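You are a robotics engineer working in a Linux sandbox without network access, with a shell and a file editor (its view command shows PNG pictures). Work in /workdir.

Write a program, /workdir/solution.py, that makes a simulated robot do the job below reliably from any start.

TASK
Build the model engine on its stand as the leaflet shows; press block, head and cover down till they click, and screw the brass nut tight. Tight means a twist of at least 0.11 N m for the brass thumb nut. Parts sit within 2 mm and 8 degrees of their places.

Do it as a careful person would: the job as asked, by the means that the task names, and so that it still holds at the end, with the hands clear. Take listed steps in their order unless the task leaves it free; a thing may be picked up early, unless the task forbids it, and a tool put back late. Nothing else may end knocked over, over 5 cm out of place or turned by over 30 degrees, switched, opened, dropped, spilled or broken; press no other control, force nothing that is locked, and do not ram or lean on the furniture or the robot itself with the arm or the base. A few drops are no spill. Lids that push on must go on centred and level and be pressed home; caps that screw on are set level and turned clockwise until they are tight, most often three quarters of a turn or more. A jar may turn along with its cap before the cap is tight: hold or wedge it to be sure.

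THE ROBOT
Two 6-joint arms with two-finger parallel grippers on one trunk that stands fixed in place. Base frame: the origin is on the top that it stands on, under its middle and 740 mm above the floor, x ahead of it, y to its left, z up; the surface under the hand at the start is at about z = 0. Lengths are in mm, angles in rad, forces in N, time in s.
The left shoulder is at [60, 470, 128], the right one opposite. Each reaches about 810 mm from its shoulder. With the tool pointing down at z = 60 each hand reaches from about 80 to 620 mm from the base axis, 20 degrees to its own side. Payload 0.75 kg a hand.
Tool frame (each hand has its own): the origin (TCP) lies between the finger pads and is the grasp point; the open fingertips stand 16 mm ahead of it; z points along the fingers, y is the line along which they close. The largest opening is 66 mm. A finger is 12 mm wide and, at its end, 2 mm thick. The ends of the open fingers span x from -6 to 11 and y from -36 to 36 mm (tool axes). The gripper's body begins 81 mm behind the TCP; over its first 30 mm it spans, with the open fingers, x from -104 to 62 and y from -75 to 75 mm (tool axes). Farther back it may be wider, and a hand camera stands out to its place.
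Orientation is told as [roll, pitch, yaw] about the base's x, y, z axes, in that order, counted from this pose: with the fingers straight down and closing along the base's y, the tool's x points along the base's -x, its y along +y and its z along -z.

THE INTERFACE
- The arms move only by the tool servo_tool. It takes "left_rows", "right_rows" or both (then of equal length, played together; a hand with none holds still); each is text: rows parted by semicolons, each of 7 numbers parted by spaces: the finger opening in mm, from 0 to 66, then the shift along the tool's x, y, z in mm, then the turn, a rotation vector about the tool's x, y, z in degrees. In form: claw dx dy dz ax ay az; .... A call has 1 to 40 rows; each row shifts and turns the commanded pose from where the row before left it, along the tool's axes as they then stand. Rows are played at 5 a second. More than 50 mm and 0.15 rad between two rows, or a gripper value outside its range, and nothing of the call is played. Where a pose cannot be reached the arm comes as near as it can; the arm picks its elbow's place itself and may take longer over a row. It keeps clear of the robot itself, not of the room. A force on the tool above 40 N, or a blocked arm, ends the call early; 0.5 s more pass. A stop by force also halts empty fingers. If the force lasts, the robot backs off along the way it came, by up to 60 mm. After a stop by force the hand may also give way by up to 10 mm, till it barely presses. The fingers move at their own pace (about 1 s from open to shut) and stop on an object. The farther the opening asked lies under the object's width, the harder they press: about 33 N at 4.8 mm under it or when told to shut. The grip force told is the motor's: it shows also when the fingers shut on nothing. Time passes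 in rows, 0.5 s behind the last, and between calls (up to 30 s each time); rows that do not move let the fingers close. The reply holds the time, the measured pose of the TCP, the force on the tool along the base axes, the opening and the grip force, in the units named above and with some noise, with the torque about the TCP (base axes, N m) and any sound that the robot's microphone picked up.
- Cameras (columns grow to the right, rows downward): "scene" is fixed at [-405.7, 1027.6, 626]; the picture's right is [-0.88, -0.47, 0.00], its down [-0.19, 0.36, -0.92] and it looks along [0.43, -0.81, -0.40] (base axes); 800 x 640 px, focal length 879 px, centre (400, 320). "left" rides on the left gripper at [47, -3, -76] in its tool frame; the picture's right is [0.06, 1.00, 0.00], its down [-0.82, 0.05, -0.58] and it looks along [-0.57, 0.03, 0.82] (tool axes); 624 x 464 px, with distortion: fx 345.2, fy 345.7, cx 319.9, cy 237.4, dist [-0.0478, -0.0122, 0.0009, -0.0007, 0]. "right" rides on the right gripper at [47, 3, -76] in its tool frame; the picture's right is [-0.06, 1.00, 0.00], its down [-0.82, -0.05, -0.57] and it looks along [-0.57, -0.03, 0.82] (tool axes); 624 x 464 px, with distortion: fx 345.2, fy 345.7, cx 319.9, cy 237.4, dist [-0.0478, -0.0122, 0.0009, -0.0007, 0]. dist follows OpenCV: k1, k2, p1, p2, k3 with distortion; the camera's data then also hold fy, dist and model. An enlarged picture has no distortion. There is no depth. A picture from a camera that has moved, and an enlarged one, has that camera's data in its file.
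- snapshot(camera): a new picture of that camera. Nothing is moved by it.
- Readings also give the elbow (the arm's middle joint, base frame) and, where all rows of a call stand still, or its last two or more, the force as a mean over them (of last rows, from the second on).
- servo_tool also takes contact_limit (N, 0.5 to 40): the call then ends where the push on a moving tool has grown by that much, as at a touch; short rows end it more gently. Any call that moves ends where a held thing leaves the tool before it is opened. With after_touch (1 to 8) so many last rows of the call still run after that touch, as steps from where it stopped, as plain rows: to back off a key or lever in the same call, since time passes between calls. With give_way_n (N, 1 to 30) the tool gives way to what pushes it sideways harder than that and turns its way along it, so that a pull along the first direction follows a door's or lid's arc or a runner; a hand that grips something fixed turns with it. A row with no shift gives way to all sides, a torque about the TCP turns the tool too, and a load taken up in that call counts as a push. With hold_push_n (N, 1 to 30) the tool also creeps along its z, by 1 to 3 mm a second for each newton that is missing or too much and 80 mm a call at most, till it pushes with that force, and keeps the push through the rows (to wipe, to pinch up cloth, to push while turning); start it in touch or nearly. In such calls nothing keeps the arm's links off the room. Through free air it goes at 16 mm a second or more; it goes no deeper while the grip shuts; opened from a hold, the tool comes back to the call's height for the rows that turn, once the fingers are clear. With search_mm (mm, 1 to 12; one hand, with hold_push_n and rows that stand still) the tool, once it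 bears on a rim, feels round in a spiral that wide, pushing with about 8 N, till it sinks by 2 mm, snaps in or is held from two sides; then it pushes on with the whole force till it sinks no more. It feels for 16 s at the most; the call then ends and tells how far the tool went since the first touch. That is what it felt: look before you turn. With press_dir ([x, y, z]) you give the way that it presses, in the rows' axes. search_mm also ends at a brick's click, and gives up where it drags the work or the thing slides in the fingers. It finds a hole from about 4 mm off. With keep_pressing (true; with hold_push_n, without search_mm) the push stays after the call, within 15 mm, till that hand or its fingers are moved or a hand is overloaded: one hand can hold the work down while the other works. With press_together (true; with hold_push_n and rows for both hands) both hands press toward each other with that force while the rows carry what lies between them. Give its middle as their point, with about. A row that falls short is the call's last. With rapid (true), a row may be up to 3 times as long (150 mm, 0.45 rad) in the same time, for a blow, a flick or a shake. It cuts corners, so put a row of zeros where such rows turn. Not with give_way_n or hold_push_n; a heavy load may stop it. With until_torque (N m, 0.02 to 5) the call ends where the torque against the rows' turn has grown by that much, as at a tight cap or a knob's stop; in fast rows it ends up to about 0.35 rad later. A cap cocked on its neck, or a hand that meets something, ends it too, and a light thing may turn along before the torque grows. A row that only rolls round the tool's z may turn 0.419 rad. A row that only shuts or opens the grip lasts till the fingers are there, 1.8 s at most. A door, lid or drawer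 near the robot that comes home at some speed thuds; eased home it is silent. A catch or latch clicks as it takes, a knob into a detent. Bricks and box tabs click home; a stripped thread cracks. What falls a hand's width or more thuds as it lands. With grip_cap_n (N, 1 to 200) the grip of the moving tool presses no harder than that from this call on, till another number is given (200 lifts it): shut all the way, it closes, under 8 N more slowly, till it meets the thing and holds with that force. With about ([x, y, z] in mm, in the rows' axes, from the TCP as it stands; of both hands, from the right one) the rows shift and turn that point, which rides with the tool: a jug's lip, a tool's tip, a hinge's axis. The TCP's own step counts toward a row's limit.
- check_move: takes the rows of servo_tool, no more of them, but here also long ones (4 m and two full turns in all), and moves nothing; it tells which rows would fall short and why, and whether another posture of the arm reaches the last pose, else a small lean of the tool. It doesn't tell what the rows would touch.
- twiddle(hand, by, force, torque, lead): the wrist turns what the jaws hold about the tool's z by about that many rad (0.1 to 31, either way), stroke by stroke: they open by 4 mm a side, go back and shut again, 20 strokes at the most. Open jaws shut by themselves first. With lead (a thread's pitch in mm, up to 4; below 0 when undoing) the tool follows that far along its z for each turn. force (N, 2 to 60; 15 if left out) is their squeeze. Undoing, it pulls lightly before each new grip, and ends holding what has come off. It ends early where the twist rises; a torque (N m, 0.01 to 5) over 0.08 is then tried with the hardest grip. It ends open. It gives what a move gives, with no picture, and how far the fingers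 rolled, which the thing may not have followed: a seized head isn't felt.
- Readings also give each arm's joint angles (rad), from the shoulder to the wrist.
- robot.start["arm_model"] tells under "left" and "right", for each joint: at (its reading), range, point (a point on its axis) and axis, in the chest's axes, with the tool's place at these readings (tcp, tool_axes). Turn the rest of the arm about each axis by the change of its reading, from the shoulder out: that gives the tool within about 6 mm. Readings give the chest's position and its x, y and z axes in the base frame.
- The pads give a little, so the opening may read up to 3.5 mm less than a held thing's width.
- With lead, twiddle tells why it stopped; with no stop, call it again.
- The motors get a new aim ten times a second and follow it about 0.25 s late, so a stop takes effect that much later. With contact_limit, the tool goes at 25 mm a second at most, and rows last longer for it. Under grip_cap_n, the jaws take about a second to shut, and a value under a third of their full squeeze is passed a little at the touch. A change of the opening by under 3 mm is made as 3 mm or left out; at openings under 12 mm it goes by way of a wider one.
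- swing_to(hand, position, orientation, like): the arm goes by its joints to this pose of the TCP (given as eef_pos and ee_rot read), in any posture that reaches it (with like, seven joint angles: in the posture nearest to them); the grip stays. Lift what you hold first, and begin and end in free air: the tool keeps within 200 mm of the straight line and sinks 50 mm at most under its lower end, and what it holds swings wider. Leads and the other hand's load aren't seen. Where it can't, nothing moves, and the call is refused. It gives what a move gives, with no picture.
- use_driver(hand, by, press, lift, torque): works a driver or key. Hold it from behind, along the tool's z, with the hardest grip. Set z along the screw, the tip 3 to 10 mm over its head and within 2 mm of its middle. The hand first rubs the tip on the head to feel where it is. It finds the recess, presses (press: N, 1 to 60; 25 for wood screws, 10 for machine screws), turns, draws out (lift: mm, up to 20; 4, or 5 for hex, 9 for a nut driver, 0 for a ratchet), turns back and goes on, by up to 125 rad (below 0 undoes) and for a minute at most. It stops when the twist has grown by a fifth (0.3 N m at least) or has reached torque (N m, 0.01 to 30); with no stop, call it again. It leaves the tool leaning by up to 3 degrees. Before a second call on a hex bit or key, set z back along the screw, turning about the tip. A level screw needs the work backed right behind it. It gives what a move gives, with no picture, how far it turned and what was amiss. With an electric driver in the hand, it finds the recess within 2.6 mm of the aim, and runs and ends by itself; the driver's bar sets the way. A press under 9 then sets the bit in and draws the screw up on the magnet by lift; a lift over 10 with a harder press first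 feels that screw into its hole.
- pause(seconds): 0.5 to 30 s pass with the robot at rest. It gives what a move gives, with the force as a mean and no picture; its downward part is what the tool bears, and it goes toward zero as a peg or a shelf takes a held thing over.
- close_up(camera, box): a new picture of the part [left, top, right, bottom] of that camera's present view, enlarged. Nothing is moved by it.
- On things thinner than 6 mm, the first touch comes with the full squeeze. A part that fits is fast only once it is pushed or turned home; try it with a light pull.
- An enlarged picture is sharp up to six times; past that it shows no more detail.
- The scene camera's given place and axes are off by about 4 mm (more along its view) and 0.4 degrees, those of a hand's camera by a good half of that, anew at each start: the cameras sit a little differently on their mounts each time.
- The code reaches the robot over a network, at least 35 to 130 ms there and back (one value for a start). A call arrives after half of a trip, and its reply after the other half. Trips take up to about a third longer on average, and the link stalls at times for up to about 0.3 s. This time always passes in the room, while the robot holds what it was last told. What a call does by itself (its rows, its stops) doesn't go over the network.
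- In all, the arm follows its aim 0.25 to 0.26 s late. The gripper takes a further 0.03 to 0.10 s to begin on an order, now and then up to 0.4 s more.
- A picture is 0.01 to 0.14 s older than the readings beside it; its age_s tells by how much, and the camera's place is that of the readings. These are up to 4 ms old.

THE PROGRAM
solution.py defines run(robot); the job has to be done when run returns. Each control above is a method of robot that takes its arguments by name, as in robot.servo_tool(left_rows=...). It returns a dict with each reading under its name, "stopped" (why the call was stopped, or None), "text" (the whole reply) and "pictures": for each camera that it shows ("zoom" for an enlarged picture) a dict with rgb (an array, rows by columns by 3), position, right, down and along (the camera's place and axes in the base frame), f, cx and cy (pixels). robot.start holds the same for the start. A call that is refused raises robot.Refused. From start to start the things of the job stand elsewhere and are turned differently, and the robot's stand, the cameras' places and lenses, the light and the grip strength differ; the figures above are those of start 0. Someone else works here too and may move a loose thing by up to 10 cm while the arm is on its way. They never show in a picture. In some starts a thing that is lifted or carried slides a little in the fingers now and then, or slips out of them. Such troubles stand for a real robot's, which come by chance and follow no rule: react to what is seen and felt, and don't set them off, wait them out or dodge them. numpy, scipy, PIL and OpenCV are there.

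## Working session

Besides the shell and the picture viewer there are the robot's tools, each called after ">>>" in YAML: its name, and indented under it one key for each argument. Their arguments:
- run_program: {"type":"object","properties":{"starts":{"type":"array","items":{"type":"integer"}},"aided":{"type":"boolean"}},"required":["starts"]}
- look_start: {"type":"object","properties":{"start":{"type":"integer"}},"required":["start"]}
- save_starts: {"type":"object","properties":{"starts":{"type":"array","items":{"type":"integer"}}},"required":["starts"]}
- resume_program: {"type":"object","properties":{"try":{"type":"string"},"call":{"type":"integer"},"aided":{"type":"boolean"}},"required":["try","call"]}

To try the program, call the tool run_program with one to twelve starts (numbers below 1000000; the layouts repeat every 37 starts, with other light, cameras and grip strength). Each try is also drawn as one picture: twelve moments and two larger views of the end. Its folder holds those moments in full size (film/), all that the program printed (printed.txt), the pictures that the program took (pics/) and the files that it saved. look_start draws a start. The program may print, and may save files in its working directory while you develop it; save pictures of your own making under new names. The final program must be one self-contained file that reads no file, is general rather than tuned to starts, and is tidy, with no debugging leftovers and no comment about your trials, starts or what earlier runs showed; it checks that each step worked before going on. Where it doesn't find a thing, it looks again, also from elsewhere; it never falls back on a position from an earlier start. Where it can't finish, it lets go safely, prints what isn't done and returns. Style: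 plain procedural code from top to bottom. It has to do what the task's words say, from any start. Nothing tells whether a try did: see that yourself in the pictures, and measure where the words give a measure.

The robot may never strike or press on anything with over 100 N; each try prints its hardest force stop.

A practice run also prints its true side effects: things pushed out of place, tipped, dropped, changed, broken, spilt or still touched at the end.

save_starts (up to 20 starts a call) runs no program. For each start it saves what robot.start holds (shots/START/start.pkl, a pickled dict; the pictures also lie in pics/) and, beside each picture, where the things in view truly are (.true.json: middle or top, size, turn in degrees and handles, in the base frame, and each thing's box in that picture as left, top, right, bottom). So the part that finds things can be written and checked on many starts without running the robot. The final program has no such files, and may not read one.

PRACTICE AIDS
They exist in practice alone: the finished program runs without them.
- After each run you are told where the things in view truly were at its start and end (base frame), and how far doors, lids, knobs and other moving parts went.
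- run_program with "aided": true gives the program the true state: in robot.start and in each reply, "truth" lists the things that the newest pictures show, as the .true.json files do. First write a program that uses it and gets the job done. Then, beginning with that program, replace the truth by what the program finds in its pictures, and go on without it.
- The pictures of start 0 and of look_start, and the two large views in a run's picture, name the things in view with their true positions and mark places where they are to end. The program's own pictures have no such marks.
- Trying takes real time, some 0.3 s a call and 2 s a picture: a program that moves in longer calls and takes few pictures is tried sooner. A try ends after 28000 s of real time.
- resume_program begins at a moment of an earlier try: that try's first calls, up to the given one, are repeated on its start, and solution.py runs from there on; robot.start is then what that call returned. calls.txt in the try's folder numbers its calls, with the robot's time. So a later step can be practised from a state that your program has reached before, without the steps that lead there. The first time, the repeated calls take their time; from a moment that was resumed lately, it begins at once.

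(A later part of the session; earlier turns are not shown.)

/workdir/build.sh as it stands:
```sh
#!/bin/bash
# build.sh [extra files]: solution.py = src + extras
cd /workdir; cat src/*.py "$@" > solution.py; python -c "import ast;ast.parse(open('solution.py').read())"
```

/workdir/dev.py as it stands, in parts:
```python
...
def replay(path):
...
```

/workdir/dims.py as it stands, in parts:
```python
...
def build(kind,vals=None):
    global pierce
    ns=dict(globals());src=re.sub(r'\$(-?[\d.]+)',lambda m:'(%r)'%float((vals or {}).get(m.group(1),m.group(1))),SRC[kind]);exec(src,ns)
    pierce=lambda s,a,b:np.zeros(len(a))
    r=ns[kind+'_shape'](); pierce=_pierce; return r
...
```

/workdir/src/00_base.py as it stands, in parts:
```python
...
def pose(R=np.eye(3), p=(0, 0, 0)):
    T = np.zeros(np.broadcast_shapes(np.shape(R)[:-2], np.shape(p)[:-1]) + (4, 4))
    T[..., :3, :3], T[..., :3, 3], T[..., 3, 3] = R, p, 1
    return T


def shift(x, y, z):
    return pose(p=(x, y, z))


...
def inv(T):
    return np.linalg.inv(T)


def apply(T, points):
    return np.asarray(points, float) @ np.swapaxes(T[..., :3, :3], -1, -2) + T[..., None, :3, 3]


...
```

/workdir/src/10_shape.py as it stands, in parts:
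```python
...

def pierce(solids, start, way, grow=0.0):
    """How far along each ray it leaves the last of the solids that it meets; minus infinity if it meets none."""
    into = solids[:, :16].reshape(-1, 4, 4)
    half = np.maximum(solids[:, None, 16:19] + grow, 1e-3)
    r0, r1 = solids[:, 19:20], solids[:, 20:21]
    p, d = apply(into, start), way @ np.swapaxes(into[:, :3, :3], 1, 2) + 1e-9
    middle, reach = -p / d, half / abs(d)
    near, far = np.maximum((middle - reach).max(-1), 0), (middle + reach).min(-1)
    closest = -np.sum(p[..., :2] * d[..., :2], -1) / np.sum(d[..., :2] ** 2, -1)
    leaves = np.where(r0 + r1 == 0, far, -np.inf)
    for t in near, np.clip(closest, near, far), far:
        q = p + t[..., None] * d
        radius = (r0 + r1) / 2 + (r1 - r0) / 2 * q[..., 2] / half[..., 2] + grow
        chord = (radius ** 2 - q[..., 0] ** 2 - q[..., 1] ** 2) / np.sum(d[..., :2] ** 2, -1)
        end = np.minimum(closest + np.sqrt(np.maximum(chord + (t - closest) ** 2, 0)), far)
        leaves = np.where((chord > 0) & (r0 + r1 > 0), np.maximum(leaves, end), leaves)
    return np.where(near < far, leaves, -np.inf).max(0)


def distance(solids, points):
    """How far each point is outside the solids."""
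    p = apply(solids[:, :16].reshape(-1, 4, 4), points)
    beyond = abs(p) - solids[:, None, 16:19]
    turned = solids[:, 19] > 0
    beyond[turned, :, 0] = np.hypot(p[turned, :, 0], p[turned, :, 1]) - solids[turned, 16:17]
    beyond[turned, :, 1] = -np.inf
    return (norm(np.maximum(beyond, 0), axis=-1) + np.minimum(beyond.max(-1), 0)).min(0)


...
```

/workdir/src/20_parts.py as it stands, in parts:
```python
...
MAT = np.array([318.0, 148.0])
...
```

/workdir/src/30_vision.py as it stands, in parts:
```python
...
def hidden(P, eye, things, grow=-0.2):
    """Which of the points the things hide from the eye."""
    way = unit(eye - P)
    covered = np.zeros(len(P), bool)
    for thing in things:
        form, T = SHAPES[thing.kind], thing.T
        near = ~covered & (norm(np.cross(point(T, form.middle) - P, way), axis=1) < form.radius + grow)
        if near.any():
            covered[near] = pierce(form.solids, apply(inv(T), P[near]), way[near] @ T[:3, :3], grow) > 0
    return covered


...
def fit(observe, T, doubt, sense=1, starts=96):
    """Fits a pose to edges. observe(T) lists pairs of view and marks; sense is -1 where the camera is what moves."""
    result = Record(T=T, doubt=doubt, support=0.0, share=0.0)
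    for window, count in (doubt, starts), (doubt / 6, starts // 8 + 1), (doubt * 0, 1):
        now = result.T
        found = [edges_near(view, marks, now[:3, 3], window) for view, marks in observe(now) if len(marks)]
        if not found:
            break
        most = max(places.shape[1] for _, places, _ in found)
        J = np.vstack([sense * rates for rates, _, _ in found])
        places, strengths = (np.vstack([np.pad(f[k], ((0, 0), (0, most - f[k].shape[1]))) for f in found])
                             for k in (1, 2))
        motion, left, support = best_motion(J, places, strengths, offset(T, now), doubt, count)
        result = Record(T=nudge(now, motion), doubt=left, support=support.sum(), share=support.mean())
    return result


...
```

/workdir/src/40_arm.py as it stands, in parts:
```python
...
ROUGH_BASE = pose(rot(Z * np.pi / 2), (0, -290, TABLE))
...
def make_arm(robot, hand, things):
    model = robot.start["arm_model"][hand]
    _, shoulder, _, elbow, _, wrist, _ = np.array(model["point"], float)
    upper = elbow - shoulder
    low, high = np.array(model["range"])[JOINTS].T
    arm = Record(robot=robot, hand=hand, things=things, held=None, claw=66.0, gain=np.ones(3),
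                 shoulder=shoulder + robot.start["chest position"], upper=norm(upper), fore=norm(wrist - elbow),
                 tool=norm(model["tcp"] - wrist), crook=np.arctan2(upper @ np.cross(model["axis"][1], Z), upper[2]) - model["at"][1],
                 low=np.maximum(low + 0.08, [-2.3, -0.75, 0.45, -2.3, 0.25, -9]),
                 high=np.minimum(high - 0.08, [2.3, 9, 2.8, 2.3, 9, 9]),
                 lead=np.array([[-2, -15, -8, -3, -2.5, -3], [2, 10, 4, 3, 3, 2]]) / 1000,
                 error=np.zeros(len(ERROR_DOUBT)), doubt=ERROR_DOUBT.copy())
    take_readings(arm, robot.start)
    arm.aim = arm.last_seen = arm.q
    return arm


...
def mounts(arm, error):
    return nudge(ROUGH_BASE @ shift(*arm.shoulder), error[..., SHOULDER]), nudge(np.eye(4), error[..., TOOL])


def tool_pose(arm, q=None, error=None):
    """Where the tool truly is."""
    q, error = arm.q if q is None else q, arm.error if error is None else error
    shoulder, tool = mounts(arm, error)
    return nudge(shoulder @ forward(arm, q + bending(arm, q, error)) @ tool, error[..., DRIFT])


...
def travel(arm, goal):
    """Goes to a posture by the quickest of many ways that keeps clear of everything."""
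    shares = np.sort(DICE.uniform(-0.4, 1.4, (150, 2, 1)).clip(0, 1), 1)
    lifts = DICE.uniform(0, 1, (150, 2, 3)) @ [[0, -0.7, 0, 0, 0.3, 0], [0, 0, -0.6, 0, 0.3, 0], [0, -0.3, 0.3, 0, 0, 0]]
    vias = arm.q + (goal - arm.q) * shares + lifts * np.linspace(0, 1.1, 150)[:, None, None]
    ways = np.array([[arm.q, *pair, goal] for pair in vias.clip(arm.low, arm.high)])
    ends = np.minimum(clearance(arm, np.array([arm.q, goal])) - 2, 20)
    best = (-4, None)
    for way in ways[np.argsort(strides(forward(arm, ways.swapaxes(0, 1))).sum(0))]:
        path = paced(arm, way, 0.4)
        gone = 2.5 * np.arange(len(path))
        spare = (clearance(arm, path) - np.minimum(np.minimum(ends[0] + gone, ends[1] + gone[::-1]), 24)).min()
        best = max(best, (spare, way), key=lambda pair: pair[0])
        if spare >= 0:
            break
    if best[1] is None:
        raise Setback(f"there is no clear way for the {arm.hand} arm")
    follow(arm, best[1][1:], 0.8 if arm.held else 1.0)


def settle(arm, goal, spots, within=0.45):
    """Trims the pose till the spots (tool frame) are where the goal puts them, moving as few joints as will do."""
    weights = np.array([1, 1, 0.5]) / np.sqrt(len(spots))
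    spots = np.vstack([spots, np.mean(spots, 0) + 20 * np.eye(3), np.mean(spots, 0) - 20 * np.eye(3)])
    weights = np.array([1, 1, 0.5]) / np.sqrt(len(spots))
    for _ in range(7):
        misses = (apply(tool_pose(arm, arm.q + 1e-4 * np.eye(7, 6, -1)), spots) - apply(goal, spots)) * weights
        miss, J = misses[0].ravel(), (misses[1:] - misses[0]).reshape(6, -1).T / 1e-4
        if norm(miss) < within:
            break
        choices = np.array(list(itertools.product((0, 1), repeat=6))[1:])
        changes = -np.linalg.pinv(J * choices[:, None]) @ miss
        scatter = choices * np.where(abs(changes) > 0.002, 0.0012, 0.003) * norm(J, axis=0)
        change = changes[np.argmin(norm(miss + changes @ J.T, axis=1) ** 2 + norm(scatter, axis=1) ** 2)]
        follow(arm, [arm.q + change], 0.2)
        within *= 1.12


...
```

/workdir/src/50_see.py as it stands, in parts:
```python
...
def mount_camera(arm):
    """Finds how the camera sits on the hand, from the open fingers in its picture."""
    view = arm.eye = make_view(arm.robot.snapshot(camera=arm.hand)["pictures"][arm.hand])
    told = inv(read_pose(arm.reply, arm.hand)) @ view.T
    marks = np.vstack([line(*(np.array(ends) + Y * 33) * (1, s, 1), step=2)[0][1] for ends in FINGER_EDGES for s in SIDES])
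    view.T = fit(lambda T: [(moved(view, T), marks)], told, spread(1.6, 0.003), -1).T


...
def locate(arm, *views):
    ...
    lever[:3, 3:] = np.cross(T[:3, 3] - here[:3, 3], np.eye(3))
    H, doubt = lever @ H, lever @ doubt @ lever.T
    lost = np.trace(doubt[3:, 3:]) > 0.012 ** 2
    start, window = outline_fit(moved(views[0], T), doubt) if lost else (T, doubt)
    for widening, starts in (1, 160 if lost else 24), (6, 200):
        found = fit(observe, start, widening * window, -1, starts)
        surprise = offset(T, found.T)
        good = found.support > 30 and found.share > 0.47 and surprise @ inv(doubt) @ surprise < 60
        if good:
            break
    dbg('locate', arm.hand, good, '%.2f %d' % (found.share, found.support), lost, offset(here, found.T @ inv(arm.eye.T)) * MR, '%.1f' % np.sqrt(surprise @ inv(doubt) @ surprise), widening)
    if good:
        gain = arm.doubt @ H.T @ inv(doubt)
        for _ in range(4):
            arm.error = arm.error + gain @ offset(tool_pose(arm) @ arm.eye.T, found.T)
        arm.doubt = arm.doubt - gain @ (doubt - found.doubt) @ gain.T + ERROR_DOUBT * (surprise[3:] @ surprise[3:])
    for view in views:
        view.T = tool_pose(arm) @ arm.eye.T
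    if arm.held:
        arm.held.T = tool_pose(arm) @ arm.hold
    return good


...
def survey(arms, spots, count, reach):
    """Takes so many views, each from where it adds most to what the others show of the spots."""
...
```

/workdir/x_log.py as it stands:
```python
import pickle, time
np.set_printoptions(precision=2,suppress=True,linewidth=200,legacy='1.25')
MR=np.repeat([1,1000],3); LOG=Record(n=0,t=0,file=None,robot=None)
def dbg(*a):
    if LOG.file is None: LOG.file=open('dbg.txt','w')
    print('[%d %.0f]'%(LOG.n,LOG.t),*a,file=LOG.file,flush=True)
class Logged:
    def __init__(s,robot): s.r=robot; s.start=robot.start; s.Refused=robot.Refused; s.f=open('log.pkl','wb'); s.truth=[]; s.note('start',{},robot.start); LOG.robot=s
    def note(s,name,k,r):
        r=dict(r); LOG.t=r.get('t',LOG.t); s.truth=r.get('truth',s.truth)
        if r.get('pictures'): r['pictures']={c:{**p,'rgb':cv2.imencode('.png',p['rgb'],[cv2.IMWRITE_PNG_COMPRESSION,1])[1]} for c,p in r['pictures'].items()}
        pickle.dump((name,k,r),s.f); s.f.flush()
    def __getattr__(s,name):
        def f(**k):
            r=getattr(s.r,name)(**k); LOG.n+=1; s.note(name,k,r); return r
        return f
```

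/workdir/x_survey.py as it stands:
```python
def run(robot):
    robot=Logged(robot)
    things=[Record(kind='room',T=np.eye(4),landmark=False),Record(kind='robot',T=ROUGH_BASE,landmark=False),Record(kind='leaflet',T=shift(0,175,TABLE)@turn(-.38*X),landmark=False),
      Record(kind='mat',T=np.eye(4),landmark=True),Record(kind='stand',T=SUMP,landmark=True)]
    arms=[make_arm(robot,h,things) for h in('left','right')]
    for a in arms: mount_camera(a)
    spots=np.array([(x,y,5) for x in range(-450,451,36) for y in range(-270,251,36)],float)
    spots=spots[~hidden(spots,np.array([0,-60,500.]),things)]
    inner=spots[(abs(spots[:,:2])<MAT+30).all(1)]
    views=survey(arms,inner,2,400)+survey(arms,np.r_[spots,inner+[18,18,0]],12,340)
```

View /workdir/runs/011_start4/film.png

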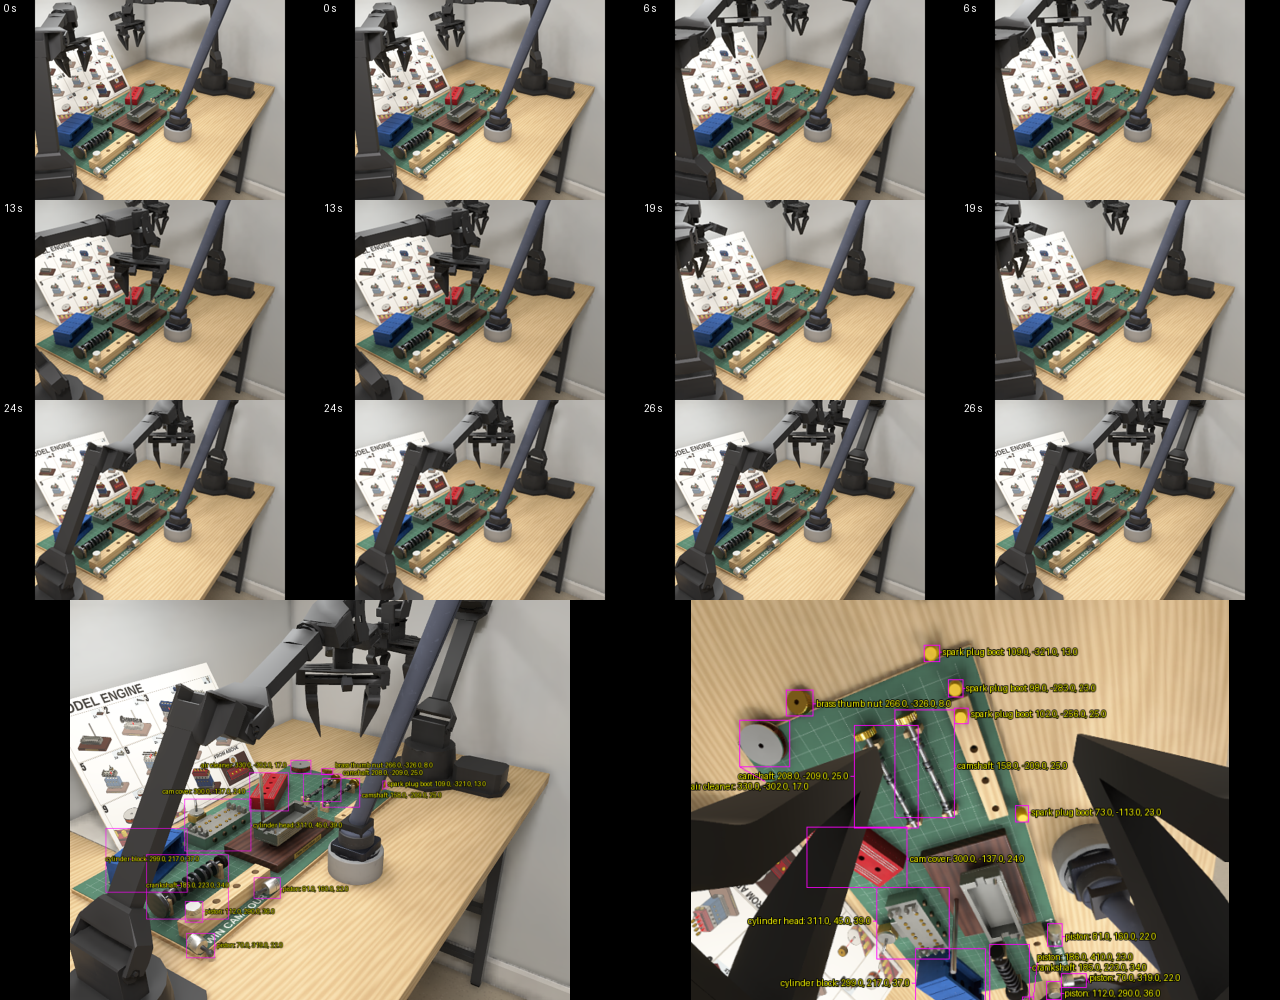

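```bash
cd /workdir && python - <<'E'
s=open('/workdir/src/10_shape.py').read()
a=s.index('def pierce');b=s.index('def distance')
s=s[:a]+'''def pierce(solids, start, end, grow):
    """Whether each line from start to end passes through one of the solids."""
    into = solids[:, :16].reshape(-1, 4, 4)
    half = np.maximum(solids[:, None, 16:19] + grow, 1e-3)
    r0, r1 = solids[:, 19:20], solids[:, 20:21]
    p = apply(into, start)
    d = apply(into, end) - p + 1e-9
    middle, reach = -p / d, half / abs(d)
    near, far = np.maximum((middle - reach).max(-1), 0), np.minimum((middle + reach).min(-1), 1)
    closest = -np.sum(p[..., :2] * d[..., :2], -1) / np.sum(d[..., :2] ** 2, -1)
    met = r0 + r1 == 0
    for t in near, np.clip(closest, near, far), far:
        q = p + t[..., None] * d
        met = met | (np.hypot(q[..., 0], q[..., 1]) < (r0 + r1) / 2 + (r1 - r0) / 2 * q[..., 2] / half[..., 2] + grow)
    return (met & (near < far)).any(0)


'''+s[b:]
open('/workdir/src/10_shape.py','w').write(s)
s=open('/workdir/src/30_vision.py').read()
s=s.replace("way[near] @ T[:3, :3], grow) > 0","apply(inv(T), [eye]), grow)")
open('/workdir/src/30_vision.py','w').write(s)
s=open('/workdir/src/40_arm.py').read()
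s=s.replace("[-2.3, -0.75, 0.45, -2.3, 0.25, -9]","[-2.3, -0.4, 0.45, -2.3, 0.25, -9]")
s=s.replace('''def settle(''','''def park(arm):
    """Takes the arm out of the other's way."""
    goal = np.array([-0.35 * np.sign(arm.shoulder[1]), -0.3, 1.75, 0, 1.55, arm.q[5]])
    if abs(goal - arm.q).max() > 0.1:
        travel(arm, goal)


def settle(''')
s=s.replace("    weights = np.array([1, 1, 0.5]) / np.sqrt(len(spots))\n    spots =","    spots =")
s=s.replace('''    shares = np.sort(''','''    if (tool_pose(arm, goal)[0, 3] - tool_pose(arm.other)[0, 3]) * np.sign(arm.shoulder[1]) > -380:
        park(arm.other)
    shares = np.sort(''')
open('/workdir/src/40_arm.py','w').write(s)
s=open('/workdir/src/50_see.py').read()
s=s.replace('''        if good:
            break
''','''        if good:
            break
    if good and lost:
        cells = [shift(*MAT / (16, 7.5) * cell, 0) @ found.T for cell in itertools.product((-1, 0, 1), repeat=2)]
        second, found = sorted((fit(observe, cell, doubt / 100, -1, 0) for cell in cells), key=lambda one: one.support)[-2:]
        good = found.support > second.support + 12
''')
open('/workdir/src/50_see.py','w').write(s)
s=open('/workdir/src/30_vision.py').read()
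s=s.replace("    for window, count in (doubt, starts), (doubt / 6, starts // 8 + 1), (doubt * 0, 1):","    for window, count in [(doubt, starts), (doubt / 6, starts // 8 + 1)] * (starts > 0) + [(doubt * 0, 1)]:")
open('/workdir/src/30_vision.py','w').write(s)
s=open('/workdir/x_survey.py').read()
s=s.replace("    for a in arms: mount_camera(a)\n","    for a in arms: mount_camera(a)\n    arms[0].other,arms[1].other=arms[::-1]\n")
s=s.replace("    views=survey(arms,inner,2,400)+survey(","    views=survey(arms,inner,4,400)\n    things[1].T=pose(ROUGH_BASE[:3,:3],np.mean([mounts(a,a.error)[0][:3,3] for a in arms],0)-[0,60,128])\n    survey(").replace(",12,340",",10,340")
open('/workdir/x_survey.py','w').write(s)
E
cat > t1.py <<'E'
exec(open('dev.py').read())
QUIET[0]=True
for i in range(6):
    DBG.clear();t=time.time();A,things,V,tr=replay(f'runs/011_start{i}')
    print(i,len(V),' '.join(f"{d[1][0]}{'' if d[2] else 'X'}{d[3][1:4]}/{d[6]}" for d in DBG),[mounts(a,a.error)[0][:2,3] for a in A],round(time.time()-t))
E
python t1.py
```

```text
0 13 l.66/1.6 rX.40/1.8 l.60/1.7 l.64/0.8 l.61/1.1 l.65/0.7 l.55/2.1 l.58/1.6 r.71/1.1 r.66/0.8 r.66/1.2 r.68/1.6 r.66/1.2 r.66/1.2 [array([-461.07, -159.8 ]), array([ 475.01, -161.16])] 6
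1 9 l.76/1.2 r.63/1.2 l.70/1.1 l.68/0.8 l.73/1.3 l.73/0.8 l.75/1.6 l.65/1.3 r.74/1.7 [array([-462.58, -162.04]), array([ 477.97, -155.54])] 3
2 12 l.75/1.5 r.67/1.3 l.71/2.2 l.71/1.0 l.67/1.1 l.72/0.9 l.74/1.2 l.67/0.9 r.69/1.5 r.67/0.6 r.66/1.2 r.67/1.5 [array([-466.79, -155.96]), array([ 472.84, -154.73])] 4
3 10 l.60/0.9 r.71/1.0 l.65/1.3 l.67/0.7 l.62/0.5 l.59/1.1 l.66/1.6 l.60/0.9 r.76/1.0 r.76/0.7 [array([-464.01, -256.29]), array([ 475.43, -262.75])] 4
4 9 l.72/1.5 r.77/1.1 l.71/1.9 l.71/1.0 l.65/1.4 l.66/1.2 l.70/1.0 l.70/1.0 r.72/1.4 [array([-466.62, -150.96]), array([ 474.41, -168.46])] 3
5 14 l.68/1.0 r.65/0.9 l.69/1.3 l.65/1.8 l.67/1.1 l.68/0.8 l.61/1.5 l.71/1.6 r.71/1.3 r.65/2.1 r.60/2.1 r.65/1.4 r.60/1.0 r.63/1.7 [array([-468.29, -204.68]), array([ 476.05, -205.53])] 5
```

```bash
cd /workdir
./build.sh x_log.py x_survey.py
```

```text
(no output)
```

>>> run_program:
  starts: [6,7,8,9,10,11,12,14,17,28,30,34]
  aided: true

```text
start 6: the program ran to its end; ended at 53 s after 34 calls; force stops 0; side effects: none; picture: runs/012_start6/film.png
truly, at the start (base frame, mm): crankshaft middle [285.0, 223.0, 34.0], turned -90.0 degrees; piston middle [212.0, 290.0, 36.0], turned -90.0 degrees; piston middle [212.0, 242.0, 36.0], turned -90.0 degrees; piston middle [466.0, 265.0, 22.0], turned -119.0 degrees; piston middle [165.0, 199.0, 21.0], turned 128.0 degrees; camshaft middle [258.0, -209.0, 25.0], turned -90.0 degrees; camshaft middle [308.0, -209.0, 25.0], turned -90.0 degrees; spark plug boot middle [260.0, -114.0, 23.0], turned 129.0 degrees; spark plug boot middle [202.0, -172.0, 25.0], turned -90.0 degrees; spark plug boot middle [207.0, -364.0, 13.0], turned 144.0 degrees; spark plug boot middle [187.0, -280.0, 23.0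], turned 178.0 degrees; air cleaner middle [366.0, -262.0, 17.0], turned -17.0 degrees; cylinder block middle [390.0, 223.0, 48.0], turned -90.0 degrees; cylinder head middle [411.0, 45.0, 39.0], turned -90.0 degrees; cam cover middle [412.0, -105.0, 24.0], turned -113.0 degrees; brass thumb nut middle [163.0, -217.0, 12.0], turned 7.0 degrees
truly, at the end (base frame, mm): crankshaft middle [285.0, 223.0, 34.0], turned -90.0 degrees; piston middle [212.0, 290.0, 36.0], turned -90.0 degrees; piston middle [212.0, 242.0, 36.0], turned -90.0 degrees; piston middle [466.0, 265.0, 22.0], turned -119.0 degrees; piston middle [165.0, 199.0, 21.0], turned 128.0 degrees; camshaft middle [258.0, -209.0, 25.0], turned -90.0 degrees; camshaft middle [308.0, -209.0, 25.0], turned -90.0 degrees; spark plug boot middle [260.0, -114.0, 23.0], turned 129.0 degrees; spark plug boot middle [202.0, -172.0, 25.0], turned -90.0 degrees; spark plug boot middle [207.0, -364.0, 13.0], turned 144.0 degrees; spark plug boot middle [187.0, -280.0, 23.0], turned 178.0 degrees; air cleaner middle [366.0, -262.0, 17.0], turned -17.0 degrees; cylinder block middle [390.0, 223.0, 48.0], turned -90.0 degrees; cylinder head middle [411.0, 45.0, 39.0], turned -90.0 degrees; cam cover middle [412.0, -105.0, 24.0], turned -113.0 degrees; brass thumb nut middle [163.0, -217.0, 12.0], turned 7.0 degrees

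start 7: the program ran to its end; ended at 56 s after 34 calls; force stops 0; side effects: none; picture: runs/012_start7/film.png
truly, at the start (base frame, mm): crankshaft middle [285.0, 223.0, 34.0], turned -90.0 degrees; piston middle [212.0, 290.0, 36.0], turned -90.0 degrees; piston middle [212.0, 242.0, 36.0], turned -90.0 degrees; piston middle [179.0, 152.0, 22.0], turned -19.0 degrees; piston middle [378.0, 324.0, 22.0], turned 81.0 degrees; camshaft middle [258.0, -208.0, 25.0], turned -90.0 degrees; camshaft middle [361.0, -148.0, 19.0], turned -87.0 degrees; spark plug boot middle [230.0, -114.0, 23.0], turned 56.0 degrees; spark plug boot middle [365.0, -26.0, 23.0], turned 74.0 degrees; spark plug boot middle [202.0, -214.0, 25.0], turned -90.0 degrees; spark plug boot middle [223.0, -258.0, 23.0], turned 0.0 degrees; air cleaner middle [442.0, -297.0, 17.0], turned -66.0 degrees; cylinder block middle [390.0, 223.0, 48.0], turned -90.0 degrees; cylinder head middle [409.0, 68.0, 39.0], turned 95.0 degrees; cam cover middle [420.0, -135.0, 24.0], turned -90.0 degrees; brass thumb nut middle [354.0, -309.0, 17.0], turned -37.0 degrees
truly, at the end (base frame, mm): crankshaft middle [285.0, 223.0, 34.0], turned -90.0 degrees; piston middle [212.0, 290.0, 36.0], turned -90.0 degrees; piston middle [212.0, 242.0, 36.0], turned -90.0 degrees; piston middle [179.0, 152.0, 22.0], turned -19.0 degrees; piston middle [378.0, 324.0, 22.0], turned 81.0 degrees; camshaft middle [258.0, -208.0, 25.0], turned -90.0 degrees; camshaft middle [361.0, -148.0, 19.0], turned -87.0 degrees; spark plug boot middle [230.0, -114.0, 23.0], turned 56.0 degrees; spark plug boot middle [365.0, -26.0, 23.0], turned 74.0 degrees; spark plug boot middle [202.0, -214.0,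 25.0], turned -90.0 degrees; spark plug boot middle [223.0, -258.0, 23.0], turned 0.0 degrees; air cleaner middle [442.0, -297.0, 17.0], turned -66.0 degrees; cylinder block middle [390.0, 223.0, 48.0], turned -90.0 degrees; cylinder head middle [409.0, 68.0, 39.0], turned 95.0 degrees; cam cover middle [420.0, -135.0, 24.0], turned -90.0 degrees; brass thumb nut middle [354.0, -309.0, 17.0], turned -37.0 degrees

start 8: the program crashed; ended at 36 s after 27 calls; force stops 0; side effects: none; picture: runs/012_start8/film.png
truly, at the start (base frame, mm): crankshaft middle [285.0, 223.0, 34.0], turned -90.0 degrees; piston middle [212.0, 290.0, 36.0], turned -90.0 degrees; piston middle [180.0, 249.0, 22.0], turned -23.0 degrees; piston middle [360.0, -53.0, 22.0], turned 178.0 degrees; piston middle [172.0, -135.0, 22.0], turned -2.0 degrees; camshaft middle [258.0, -208.0, 25.0], turned -90.0 degrees; camshaft middle [308.0, -208.0, 25.0], turned -90.0 degrees; spark plug boot middle [352.0, -211.0, 23.0], turned 20.0 degrees; spark plug boot middle [365.0, -98.0, 23.0], turned 131.0 degrees; spark plug boot middle [276.0, -312.0, 23.0], turned 68.0 degrees; spark plug boot middle [226.0, -280.0, 23.0], turned -72.0 degrees; air cleaner middle [454.0, -250.0, 17.0], turned 160.0 degrees; cylinder block middle [390.0, 223.0, 48.0], turned -90.0 degrees; cylinder head middle [411.0, 45.0, 39.0], turned -90.0 degrees; cam cover middle [420.0, -135.0, 24.0], turned -90.0 degrees; brass thumb nut middle [155.0, -240.0, 7.0], turned 169.0 degrees
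truly, at the end (base frame, mm): crankshaft middle [285.0, 223.0, 34.0], turned -90.0 degrees; piston middle [212.0, 290.0, 36.0], turned -90.0 degrees; piston middle [180.0, 249.0, 22.0], turned -23.0 degrees; piston middle [360.0, -53.0, 22.0], turned 178.0 degrees; piston middle [172.0, -135.0, 22.0], turned -2.0 degrees; camshaft middle [258.0, -208.0, 25.0], turned -90.0 degrees; camshaft middle [308.0, -208.0, 25.0], turned -90.0 degrees; spark plug boot middle [352.0, -211.0, 23.0], turned 20.0 degrees; spark plug boot middle [365.0, -98.0, 23.0], turned 131.0 degrees; spark plug boot middle [276.0, -312.0, 23.0], turned 68.0 degrees; spark plug boot middle [226.0, -280.0, 23.0], turned -72.0 degrees; air cleaner middle [454.0, -250.0, 17.0], turned 160.0 degrees; cylinder block middle [390.0, 223.0, 48.0], turned -90.0 degrees; cylinder head middle [411.0, 45.0, 39.0], turned -90.0 degrees; cam cover middle [420.0, -135.0, 24.0], turned -90.0 degrees; brass thumb nut middle [155.0, -240.0, 7.0], turned 169.0 degrees
Traceback (most recent call last):
  File "solution.py", line 940, in run
    survey(arms,np.r_[spots,inner+[18,18,0]],10,340)
    ~~~~~~^^^^^^^^^^^^^^^^^^^^^^^^^^^^^^^^^^^^^^^^^^
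  File "solution.py", line 902, in survey
    travel(arm, q[np.argmax(worth.sum(1) / (40 + rows_to(arm, q)))])
    ~~~~~~^^^^^^^^^^^^^^^^^^^^^^^^^^^^^^^^^^^^^^^^^^^^^^^^^^^^^^^^^^
  File "solution.py", line 684, in travel
    park(arm.other)
    ~~~~^^^^^^^^^^^
  File "solution.py", line 707, in park
    travel(arm, goal)
    ~~~~~~^^^^^^^^^^^
  File "solution.py", line 699, in travel
    raise Setback(f"there is no clear way for the {arm.hand} arm")
<run_path>.Setback: there is no clear way for the left arm

start 9: the program ran to its end; ended at 44 s after 33 calls; force stops 0; side effects: none; picture: runs/012_start9/film.png
truly, at the start (base frame, mm): crankshaft middle [185.0, 223.0, 34.0], turned -90.0 degrees; piston middle [112.0, 290.0, 36.0], turned -90.0 degrees; piston middle [112.0, 242.0, 36.0], turned -90.0 degrees; piston middle [112.0, 194.0, 36.0], turned -90.0 degrees; piston middle [60.0, 220.0, 23.0], turned -113.0 degrees; camshaft middle [158.0, -209.0, 25.0], turned -90.0 degrees; camshaft middle [208.0, -208.0, 25.0], turned -90.0 degrees; spark plug boot middle [157.0, 158.0, 17.0], turned 48.0 degrees; spark plug boot middle [256.0, -109.0, 23.0], turned 156.0 degrees; spark plug boot middle [123.0, -222.0, 23.0], turned -175.0 degrees; air cleaner middle [350.0, -259.0, 17.0], turned -15.0 degrees; cylinder block middle [303.0, 175.0, 37.0], turned 5.0 degrees; cylinder head middle [311.0, 45.0, 39.0], turned -90.0 degrees; cam cover middle [320.0, -135.0, 24.0], turned -90.0 degrees; brass thumb nut middle [275.0, -241.0, 17.0], turned 150.0 degrees; engine leaflet middle [496.0, -15.0, 133.0], turned -91.0 degrees
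truly, at the end (base frame, mm): crankshaft middle [185.0, 223.0, 34.0], turned -90.0 degrees; piston middle [112.0, 290.0, 36.0], turned -90.0 degrees; piston middle [112.0, 242.0, 36.0], turned -90.0 degrees; piston middle [112.0, 194.0, 36.0], turned -90.0 degrees; piston middle [60.0, 220.0, 23.0], turned -113.0 degrees; camshaft middle [158.0, -209.0, 25.0], turned -90.0 degrees; camshaft middle [208.0, -208.0, 25.0], turned -90.0 degrees; spark plug boot middle [157.0, 158.0, 17.0], turned 48.0 degrees; spark plug boot middle [256.0, -109.0, 23.0], turned 156.0 degrees; spark plug boot middle [123.0, -222.0, 23.0], turned -175.0 degrees; air cleaner middle [350.0, -259.0, 17.0], turned -15.0 degrees; cylinder block middle [303.0, 175.0, 37.0], turned 5.0 degrees; cylinder head middle [311.0, 45.0, 39.0], turned -90.0 degrees; cam cover middle [320.0, -135.0, 24.0], turned -90.0 degrees; brass thumb nut middle [275.0, -241.0, 17.0], turned 150.0 degrees; engine stand middle [163.0, 5.0, 76.0], turned -90.0 degrees

start 10: the program ran to its end; ended at 54 s after 34 calls; force stops 0; side effects: none; picture: runs/012_start10/film.png
truly, at the start (base frame, mm): crankshaft middle [285.0, 223.0, 34.0], turned -90.0 degrees; piston middle [212.0, 327.0, 23.0], turned -114.0 degrees; piston middle [212.0, 242.0, 36.0], turned -90.0 degrees; piston middle [162.0, 119.0, 23.0], turned -4.0 degrees; piston middle [455.0, 246.0, 22.0], turned -141.0 degrees; camshaft middle [258.0, -208.0, 25.0], turned -90.0 degrees; camshaft middle [308.0, -208.0, 25.0], turned -90.0 degrees; spark plug boot middle [353.0, -188.0, 23.0], turned -142.0 degrees; spark plug boot middle [474.0, -298.0, 13.0], turned 30.0 degrees; spark plug boot middle [225.0, -202.0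, 23.0], turned -122.0 degrees; spark plug boot middle [212.0, -312.0, 23.0], turned 96.0 degrees; air cleaner middle [382.0, -275.0, 17.0], turned 169.0 degrees; cylinder block middle [390.0, 223.0, 48.0], turned -90.0 degrees; cylinder head middle [411.0, 45.0, 39.0], turned -90.0 degrees; cam cover middle [420.0, -135.0, 24.0], turned -90.0 degrees; brass thumb nut middle [355.0, -68.0, 17.0], turned 9.0 degrees
truly, at the end (base frame, mm): crankshaft middle [285.0, 223.0, 34.0], turned -90.0 degrees; piston middle [212.0, 327.0, 23.0], turned -114.0 degrees; piston middle [212.0, 242.0, 36.0], turned -90.0 degrees; piston middle [162.0, 119.0, 23.0], turned -4.0 degrees; piston middle [455.0, 246.0, 22.0], turned -141.0 degrees; camshaft middle [258.0, -208.0, 25.0], turned -90.0 degrees; camshaft middle [308.0, -208.0, 25.0], turned -90.0 degrees; spark plug boot middle [353.0, -188.0, 23.0], turned -142.0 degrees; spark plug boot middle [474.0, -298.0, 13.0], turned 30.0 degrees; spark plug boot middle [225.0, -202.0, 23.0], turned -122.0 degrees; spark plug boot middle [212.0, -312.0, 23.0], turned 96.0 degrees; air cleaner middle [382.0, -275.0, 17.0], turned 169.0 degrees; cylinder block middle [390.0, 223.0, 48.0], turned -90.0 degrees; cylinder head middle [411.0, 45.0, 39.0], turned -90.0 degrees; cam cover middle [420.0, -135.0, 24.0], turned -90.0 degrees; brass thumb nut middle [355.0, -68.0, 17.0], turned 9.0 degrees

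start 11: the program ran to its end; ended at 50 s after 34 calls; force stops 0; side effects: none; picture: runs/012_start11/film.png
truly, at the start (base frame, mm): crankshaft middle [335.0, 173.0, 34.0], turned -90.0 degrees; piston middle [301.0, 176.0, 30.0], turned 80.0 degrees; piston middle [330.0, 276.0, 17.0], turned -124.0 degrees; piston middle [232.0, 288.0, 23.0], turned 176.0 degrees; piston middle [298.0, 126.0, 28.0], turned -108.0 degrees; camshaft middle [308.0, -259.0, 25.0], turned -90.0 degrees; camshaft middle [358.0, -259.0, 25.0], turned -90.0 degrees; spark plug boot middle [493.0, -325.0, 23.0], turned 15.0 degrees; spark plug boot middle [291.0, -169.0, 23.0], turned 175.0 degrees; spark plug boot middle [252.0, -264.0, 25.0], turned -90.0 degrees; spark plug boot middle [244.0, -349.0, 23.0], turned 82.0 degrees; air cleaner middle [310.0, -380.0, 13.0], turned -135.0 degrees; cylinder block middle [440.0, 173.0, 48.0], turned -90.0 degrees; cylinder head middle [461.0, -5.0, 39.0], turned -90.0 degrees; cam cover middle [459.0, -162.0, 24.0], turned -48.0 degrees; brass thumb nut middle [555.0, -272.0, 7.0], turned 59.0 degrees
truly, at the end (base frame, mm): crankshaft middle [335.0, 173.0, 34.0], turned -90.0 degrees; piston middle [301.0, 176.0, 30.0], turned 80.0 degrees; piston middle [330.0, 276.0, 17.0], turned -124.0 degrees; piston middle [232.0, 288.0, 23.0], turned 176.0 degrees; piston middle [298.0, 126.0, 28.0], turned -108.0 degrees; camshaft middle [308.0, -259.0, 25.0], turned -90.0 degrees; camshaft middle [358.0, -259.0, 25.0], turned -90.0 degrees; spark plug boot middle [493.0, -325.0, 23.0], turned 15.0 degrees; spark plug boot middle [291.0, -169.0, 23.0], turned 175.0 degrees; spark plug boot middle [252.0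, -264.0, 25.0], turned -90.0 degrees; spark plug boot middle [244.0, -349.0, 23.0], turned 82.0 degrees; air cleaner middle [310.0, -380.0, 13.0], turned -135.0 degrees; cylinder block middle [440.0, 173.0, 48.0], turned -90.0 degrees; cylinder head middle [461.0, -5.0, 39.0], turned -90.0 degrees; cam cover middle [459.0, -162.0, 24.0], turned -48.0 degrees; brass thumb nut middle [555.0, -272.0, 7.0], turned 59.0 degrees

start 12: the program ran to its end; ended at 50 s after 34 calls; force stops 0; side effects: none; picture: runs/012_start12/film.png
truly, at the start (base frame, mm): crankshaft middle [285.0, 223.0, 34.0], turned -90.0 degrees; piston middle [158.0, 302.0, 14.0], turned -76.0 degrees; piston middle [212.0, 242.0, 36.0], turned -90.0 degrees; piston middle [125.0, 227.0, 12.0], turned 157.0 degrees; piston middle [181.0, 145.0, 21.0], turned 9.0 degrees; camshaft middle [258.0, -208.0, 25.0], turned -90.0 degrees; camshaft middle [308.0, -209.0, 25.0], turned -90.0 degrees; spark plug boot middle [276.0, 124.0, 23.0], turned 72.0 degrees; spark plug boot middle [344.0, -139.0, 23.0], turned 143.0 degrees; spark plug boot middle [202.0, -214.0, 25.0], turned -90.0 degrees; spark plug boot middle [247.0, -344.0, 7.0], turned 75.0 degrees; air cleaner middle [210.0, -325.0, 14.0], turned -3.0 degrees; cylinder block middle [390.0, 223.0, 48.0], turned -90.0 degrees; cylinder head middle [411.0, 45.0, 39.0], turned -90.0 degrees; cam cover middle [420.0, -135.0, 24.0], turned -90.0 degrees; brass thumb nut middle [455.0, -260.0, 17.0], turned -92.0 degrees
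truly, at the end (base frame, mm): crankshaft middle [285.0, 223.0, 34.0], turned -90.0 degrees; piston middle [158.0, 302.0, 14.0], turned -76.0 degrees; piston middle [212.0, 242.0, 36.0], turned -90.0 degrees; piston middle [125.0, 227.0, 12.0], turned 157.0 degrees; piston middle [181.0, 145.0, 21.0], turned 9.0 degrees; camshaft middle [258.0, -208.0, 25.0], turned -90.0 degrees; camshaft middle [308.0, -209.0, 25.0], turned -90.0 degrees; spark plug boot middle [276.0, 124.0, 23.0], turned 72.0 degrees; spark plug boot middle [344.0, -139.0, 23.0], turned 143.0 degrees; spark plug boot middle [202.0, -214.0, 25.0], turned -90.0 degrees; spark plug boot middle [247.0, -344.0, 7.0], turned 75.0 degrees; air cleaner middle [210.0, -325.0, 14.0], turned -3.0 degrees; cylinder block middle [390.0, 223.0, 48.0], turned -90.0 degrees; cylinder head middle [411.0, 45.0, 39.0], turned -90.0 degrees; cam cover middle [420.0, -135.0, 24.0], turned -90.0 degrees; brass thumb nut middle [455.0, -260.0, 17.0], turned -92.0 degrees

start 14: the program ran to its end; ended at 53 s after 34 calls; force stops 0; side effects: none; picture: runs/012_start14/film.png
truly, at the start (base frame, mm): crankshaft middle [285.0, 223.0, 34.0], turned -90.0 degrees; piston middle [166.0, 286.0, 14.0], turned -115.0 degrees; piston middle [212.0, 242.0, 36.0], turned -90.0 degrees; piston middle [453.0, 241.0, 22.0], turned 126.0 degrees; piston middle [173.0, 214.0, 22.0], turned -1.0 degrees; camshaft middle [258.0, -209.0, 25.0], turned -90.0 degrees; camshaft middle [308.0, -209.0, 25.0], turned -90.0 degrees; spark plug boot middle [281.0, -391.0, 7.0], turned 8.0 degrees; spark plug boot middle [268.0, 124.0, 23.0], turned 116.0 degrees; spark plug boot middle [226.0, -218.0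, 23.0], turned 3.0 degrees; spark plug boot middle [190.0, -311.0, 23.0], turned 62.0 degrees; air cleaner middle [404.0, -292.0, 17.0], turned 93.0 degrees; cylinder block middle [394.0, 158.0, 37.0], turned 175.0 degrees; cylinder head middle [411.0, 45.0, 39.0], turned -90.0 degrees; cam cover middle [420.0, -135.0, 24.0], turned -90.0 degrees; brass thumb nut middle [157.0, -226.0, 7.0], turned -161.0 degrees
truly, at the end (base frame, mm): crankshaft middle [285.0, 223.0, 34.0], turned -90.0 degrees; piston middle [166.0, 286.0, 14.0], turned -115.0 degrees; piston middle [212.0, 242.0, 36.0], turned -90.0 degrees; piston middle [453.0, 241.0, 22.0], turned 126.0 degrees; piston middle [173.0, 214.0, 22.0], turned -1.0 degrees; camshaft middle [258.0, -209.0, 25.0], turned -90.0 degrees; camshaft middle [308.0, -209.0, 25.0], turned -90.0 degrees; spark plug boot middle [281.0, -391.0, 7.0], turned 8.0 degrees; spark plug boot middle [268.0, 124.0, 23.0], turned 116.0 degrees; spark plug boot middle [190.0, -311.0, 23.0], turned 62.0 degrees; air cleaner middle [404.0, -292.0, 17.0], turned 93.0 degrees; cylinder block middle [394.0, 158.0, 37.0], turned 175.0 degrees; cylinder head middle [411.0, 45.0, 39.0], turned -90.0 degrees; cam cover middle [420.0, -135.0, 24.0], turned -90.0 degrees; brass thumb nut middle [157.0, -226.0, 7.0], turned -161.0 degrees; engine stand middle [263.0, 5.0, 76.0], turned -90.0 degrees

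start 17: the program ran to its end; ended at 42 s after 31 calls; force stops 0; side effects: none; picture: runs/012_start17/film.png
truly, at the start (base frame, mm): crankshaft middle [285.0, 223.0, 34.0], turned -90.0 degrees; piston middle [313.0, 378.0, 11.0], turned 156.0 degrees; piston middle [212.0, 242.0, 36.0], turned -90.0 degrees; piston middle [157.0, -133.0, 23.0], turned 122.0 degrees; piston middle [181.0, 144.0, 21.0], turned -180.0 degrees; camshaft middle [258.0, -209.0, 25.0], turned -90.0 degrees; camshaft middle [308.0, -208.0, 25.0], turned -90.0 degrees; spark plug boot middle [246.0, -185.0, 23.0], turned 120.0 degrees; spark plug boot middle [357.0, -95.0, 23.0], turned 107.0 degrees; spark plug boot middle [241.0, -326.0, 10.0], turned -90.0 degrees; spark plug boot middle [190.0, -309.0, 23.0], turned 157.0 degrees; air cleaner middle [443.0, -314.0, 17.0], turned -133.0 degrees; cylinder block middle [400.0, 183.0, 37.0], turned -30.0 degrees; cylinder head middle [411.0, 45.0, 39.0], turned -90.0 degrees; cam cover middle [420.0, -135.0, 24.0], turned -90.0 degrees; brass thumb nut middle [368.0, -237.0, 17.0], turned -92.0 degrees
truly, at the end (base frame, mm): crankshaft middle [285.0, 223.0, 34.0], turned -90.0 degrees; piston middle [313.0, 378.0, 11.0], turned 156.0 degrees; piston middle [212.0, 242.0, 36.0], turned -90.0 degrees; piston middle [157.0, -133.0, 23.0], turned 122.0 degrees; piston middle [181.0, 144.0, 21.0], turned -180.0 degrees; camshaft middle [258.0, -209.0, 25.0], turned -90.0 degrees; camshaft middle [308.0, -208.0, 25.0], turned -90.0 degrees; spark plug boot middle [246.0, -185.0, 23.0], turned 120.0 degrees; spark plug boot middle [357.0, -95.0, 23.0], turned 107.0 degrees; spark plug boot middle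 [241.0, -326.0, 10.0], turned -90.0 degrees; spark plug boot middle [190.0, -309.0, 23.0], turned 157.0 degrees; air cleaner middle [443.0, -314.0, 17.0], turned -133.0 degrees; cylinder block middle [400.0, 183.0, 37.0], turned -30.0 degrees; cylinder head middle [411.0, 45.0, 39.0], turned -90.0 degrees; cam cover middle [420.0, -135.0, 24.0], turned -90.0 degrees; brass thumb nut middle [368.0, -237.0, 17.0], turned -92.0 degrees

start 28: the program ran to its end; ended at 47 s after 34 calls; force stops 0; side effects: none; picture: runs/012_start28/film.png
truly, at the start (base frame, mm): crankshaft middle [285.0, 223.0, 34.0], turned -90.0 degrees; piston middle [212.0, 290.0, 36.0], turned -90.0 degrees; piston middle [212.0, 242.0, 36.0], turned -90.0 degrees; piston middle [178.0, 200.0, 22.0], turned 14.0 degrees; piston middle [212.0, 146.0, 36.0], turned -90.0 degrees; camshaft middle [258.0, -208.0, 25.0], turned -90.0 degrees; camshaft middle [308.0, -208.0, 25.0], turned -90.0 degrees; spark plug boot middle [178.0, 135.0, 23.0], turned 14.0 degrees; spark plug boot middle [268.0, -326.0, 13.0], turned 121.0 degrees; spark plug boot middle [202.0, -214.0, 25.0], turned -90.0 degrees; spark plug boot middle [217.0, -287.0, 23.0], turned -135.0 degrees; air cleaner middle [396.0, -252.0, 17.0], turned -84.0 degrees; cylinder block middle [400.0, 224.0, 37.0], turned -12.0 degrees; cylinder head middle [411.0, 45.0, 39.0], turned -90.0 degrees; cam cover middle [420.0, -135.0, 24.0], turned -90.0 degrees; brass thumb nut middle [398.0, -322.0, 12.0], turned 0.0 degrees
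truly, at the end (base frame, mm): crankshaft middle [285.0, 223.0, 34.0], turned -90.0 degrees; piston middle [212.0, 290.0, 36.0], turned -90.0 degrees; piston middle [212.0, 242.0, 36.0], turned -90.0 degrees; piston middle [178.0, 200.0, 22.0], turned 14.0 degrees; piston middle [212.0, 146.0, 36.0], turned -90.0 degrees; camshaft middle [258.0, -208.0, 25.0], turned -90.0 degrees; camshaft middle [308.0, -208.0, 25.0], turned -90.0 degrees; spark plug boot middle [178.0, 135.0, 23.0], turned 14.0 degrees; spark plug boot middle [268.0, -326.0, 13.0], turned 121.0 degrees; spark plug boot middle [202.0, -214.0, 25.0], turned -90.0 degrees; spark plug boot middle [217.0, -287.0, 23.0], turned -135.0 degrees; air cleaner middle [396.0, -252.0, 17.0], turned -84.0 degrees; cylinder block middle [400.0, 224.0, 37.0], turned -12.0 degrees; cylinder head middle [411.0, 45.0, 39.0], turned -90.0 degrees; cam cover middle [420.0, -135.0, 24.0], turned -90.0 degrees; brass thumb nut middle [398.0, -322.0, 12.0], turned 0.0 degrees

start 30: the program ran to its end; ended at 56 s after 34 calls; force stops 0; side effects: none; picture: runs/012_start30/film.png
truly, at the start (base frame, mm): crankshaft middle [336.0, 304.0, 27.0], turned 7.0 degrees; piston middle [112.0, 290.0, 36.0], turned -90.0 degrees; piston middle [196.0, 238.0, 33.0], turned -114.0 degrees; piston middle [155.0, 336.0, 23.0], turned -134.0 degrees; piston middle [-45.0, 110.0, 12.0], turned 4.0 degrees; camshaft middle [158.0, -208.0, 25.0], turned -90.0 degrees; camshaft middle [208.0, -208.0, 25.0], turned -90.0 degrees; spark plug boot middle [285.0, -304.0, 23.0], turned -56.0 degrees; spark plug boot middle [109.0, -290.0, 23.0], turned 33.0 degrees; spark plug boot middle [102.0, -256.0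, 25.0], turned -90.0 degrees; air cleaner middle [354.0, -265.0, 17.0], turned -118.0 degrees; cylinder block middle [299.0, 205.0, 37.0], turned -173.0 degrees; cylinder head middle [311.0, 45.0, 39.0], turned -90.0 degrees; cam cover middle [320.0, -135.0, 24.0], turned -90.0 degrees; brass thumb nut middle [165.0, -325.0, 9.0], turned 4.0 degrees; engine leaflet middle [490.0, 25.0, 133.0], turned -92.0 degrees
truly, at the end (base frame, mm): crankshaft middle [336.0, 304.0, 27.0], turned 7.0 degrees; piston middle [112.0, 290.0, 36.0], turned -90.0 degrees; piston middle [196.0, 238.0, 33.0], turned -114.0 degrees; piston middle [155.0, 336.0, 23.0], turned -134.0 degrees; piston middle [-45.0, 110.0, 12.0], turned 4.0 degrees; camshaft middle [158.0, -208.0, 25.0], turned -90.0 degrees; camshaft middle [208.0, -208.0, 25.0], turned -90.0 degrees; spark plug boot middle [285.0, -304.0, 23.0], turned -56.0 degrees; spark plug boot middle [252.0, -148.0, 23.0], turned -144.0 degrees; spark plug boot middle [109.0, -290.0, 23.0], turned 33.0 degrees; spark plug boot middle [102.0, -256.0, 25.0], turned -90.0 degrees; air cleaner middle [354.0, -265.0, 17.0], turned -118.0 degrees; cylinder block middle [299.0, 205.0, 37.0], turned -173.0 degrees; cylinder head middle [311.0, 45.0, 39.0], turned -90.0 degrees; cam cover middle [320.0, -135.0, 24.0], turned -90.0 degrees; brass thumb nut middle [165.0, -325.0, 9.0], turned 4.0 degrees

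start 34: the program ran to its end; ended at 48 s after 33 calls; force stops 0; side effects: none; picture: runs/012_start34/film.png
truly, at the start (base frame, mm): crankshaft middle [335.0, 173.0, 34.0], turned -90.0 degrees; piston middle [262.0, 240.0, 36.0], turned -90.0 degrees; piston middle [262.0, 192.0, 36.0], turned -90.0 degrees; piston middle [360.0, 279.0, 14.0], turned 165.0 degrees; piston middle [262.0, 96.0, 36.0], turned -90.0 degrees; camshaft middle [308.0, -259.0, 25.0], turned -90.0 degrees; camshaft middle [358.0, -259.0, 25.0], turned -90.0 degrees; spark plug boot middle [433.0, -278.0, 23.0], turned -97.0 degrees; spark plug boot middle [511.0, -361.0, 23.0], turned 70.0 degrees; spark plug boot middle [252.0, -264.0, 25.0], turned -90.0 degrees; spark plug boot middle [252.0, -306.0, 25.0], turned -90.0 degrees; air cleaner middle [408.0, -377.0, 14.0], turned 11.0 degrees; cylinder block middle [459.0, 162.0, 37.0], turned 145.0 degrees; cylinder head middle [461.0, -5.0, 39.0], turned -90.0 degrees; cam cover middle [470.0, -185.0, 24.0], turned -90.0 degrees; brass thumb nut middle [401.0, -219.0, 17.0], turned -35.0 degrees
truly, at the end (base frame, mm): crankshaft middle [335.0, 173.0, 34.0], turned -90.0 degrees; piston middle [262.0, 240.0, 36.0], turned -90.0 degrees; piston middle [262.0, 192.0, 36.0], turned -90.0 degrees; piston middle [360.0, 279.0, 14.0], turned 165.0 degrees; piston middle [262.0, 96.0, 36.0], turned -90.0 degrees; camshaft middle [308.0, -259.0, 25.0], turned -90.0 degrees; camshaft middle [358.0, -259.0, 25.0], turned -90.0 degrees; spark plug boot middle [433.0, -278.0, 23.0], turned -97.0 degrees; spark plug boot middle [511.0, -361.0, 23.0], turned 70.0 degrees; spark plug boot middle [252.0,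 -264.0, 25.0], turned -90.0 degrees; spark plug boot middle [252.0, -306.0, 25.0], turned -90.0 degrees; air cleaner middle [408.0, -377.0, 14.0], turned 11.0 degrees; cylinder block middle [459.0, 162.0, 37.0], turned 145.0 degrees; cylinder head middle [461.0, -5.0, 39.0], turned -90.0 degrees; cam cover middle [470.0, -185.0, 24.0], turned -90.0 degrees; brass thumb nut middle [401.0, -219.0, 17.0], turned -35.0 degrees
```

```bash
cd /workdir; grep -E "(left|right) False| 6$" runs/012_*/dbg.txt
```

```text
runs/012_start14/dbg.txt:[12 16] locate right True 0.67 942 True [-1.02 -3.55 -0.45 -6.05  8.06  7.85] 1.4 6
```

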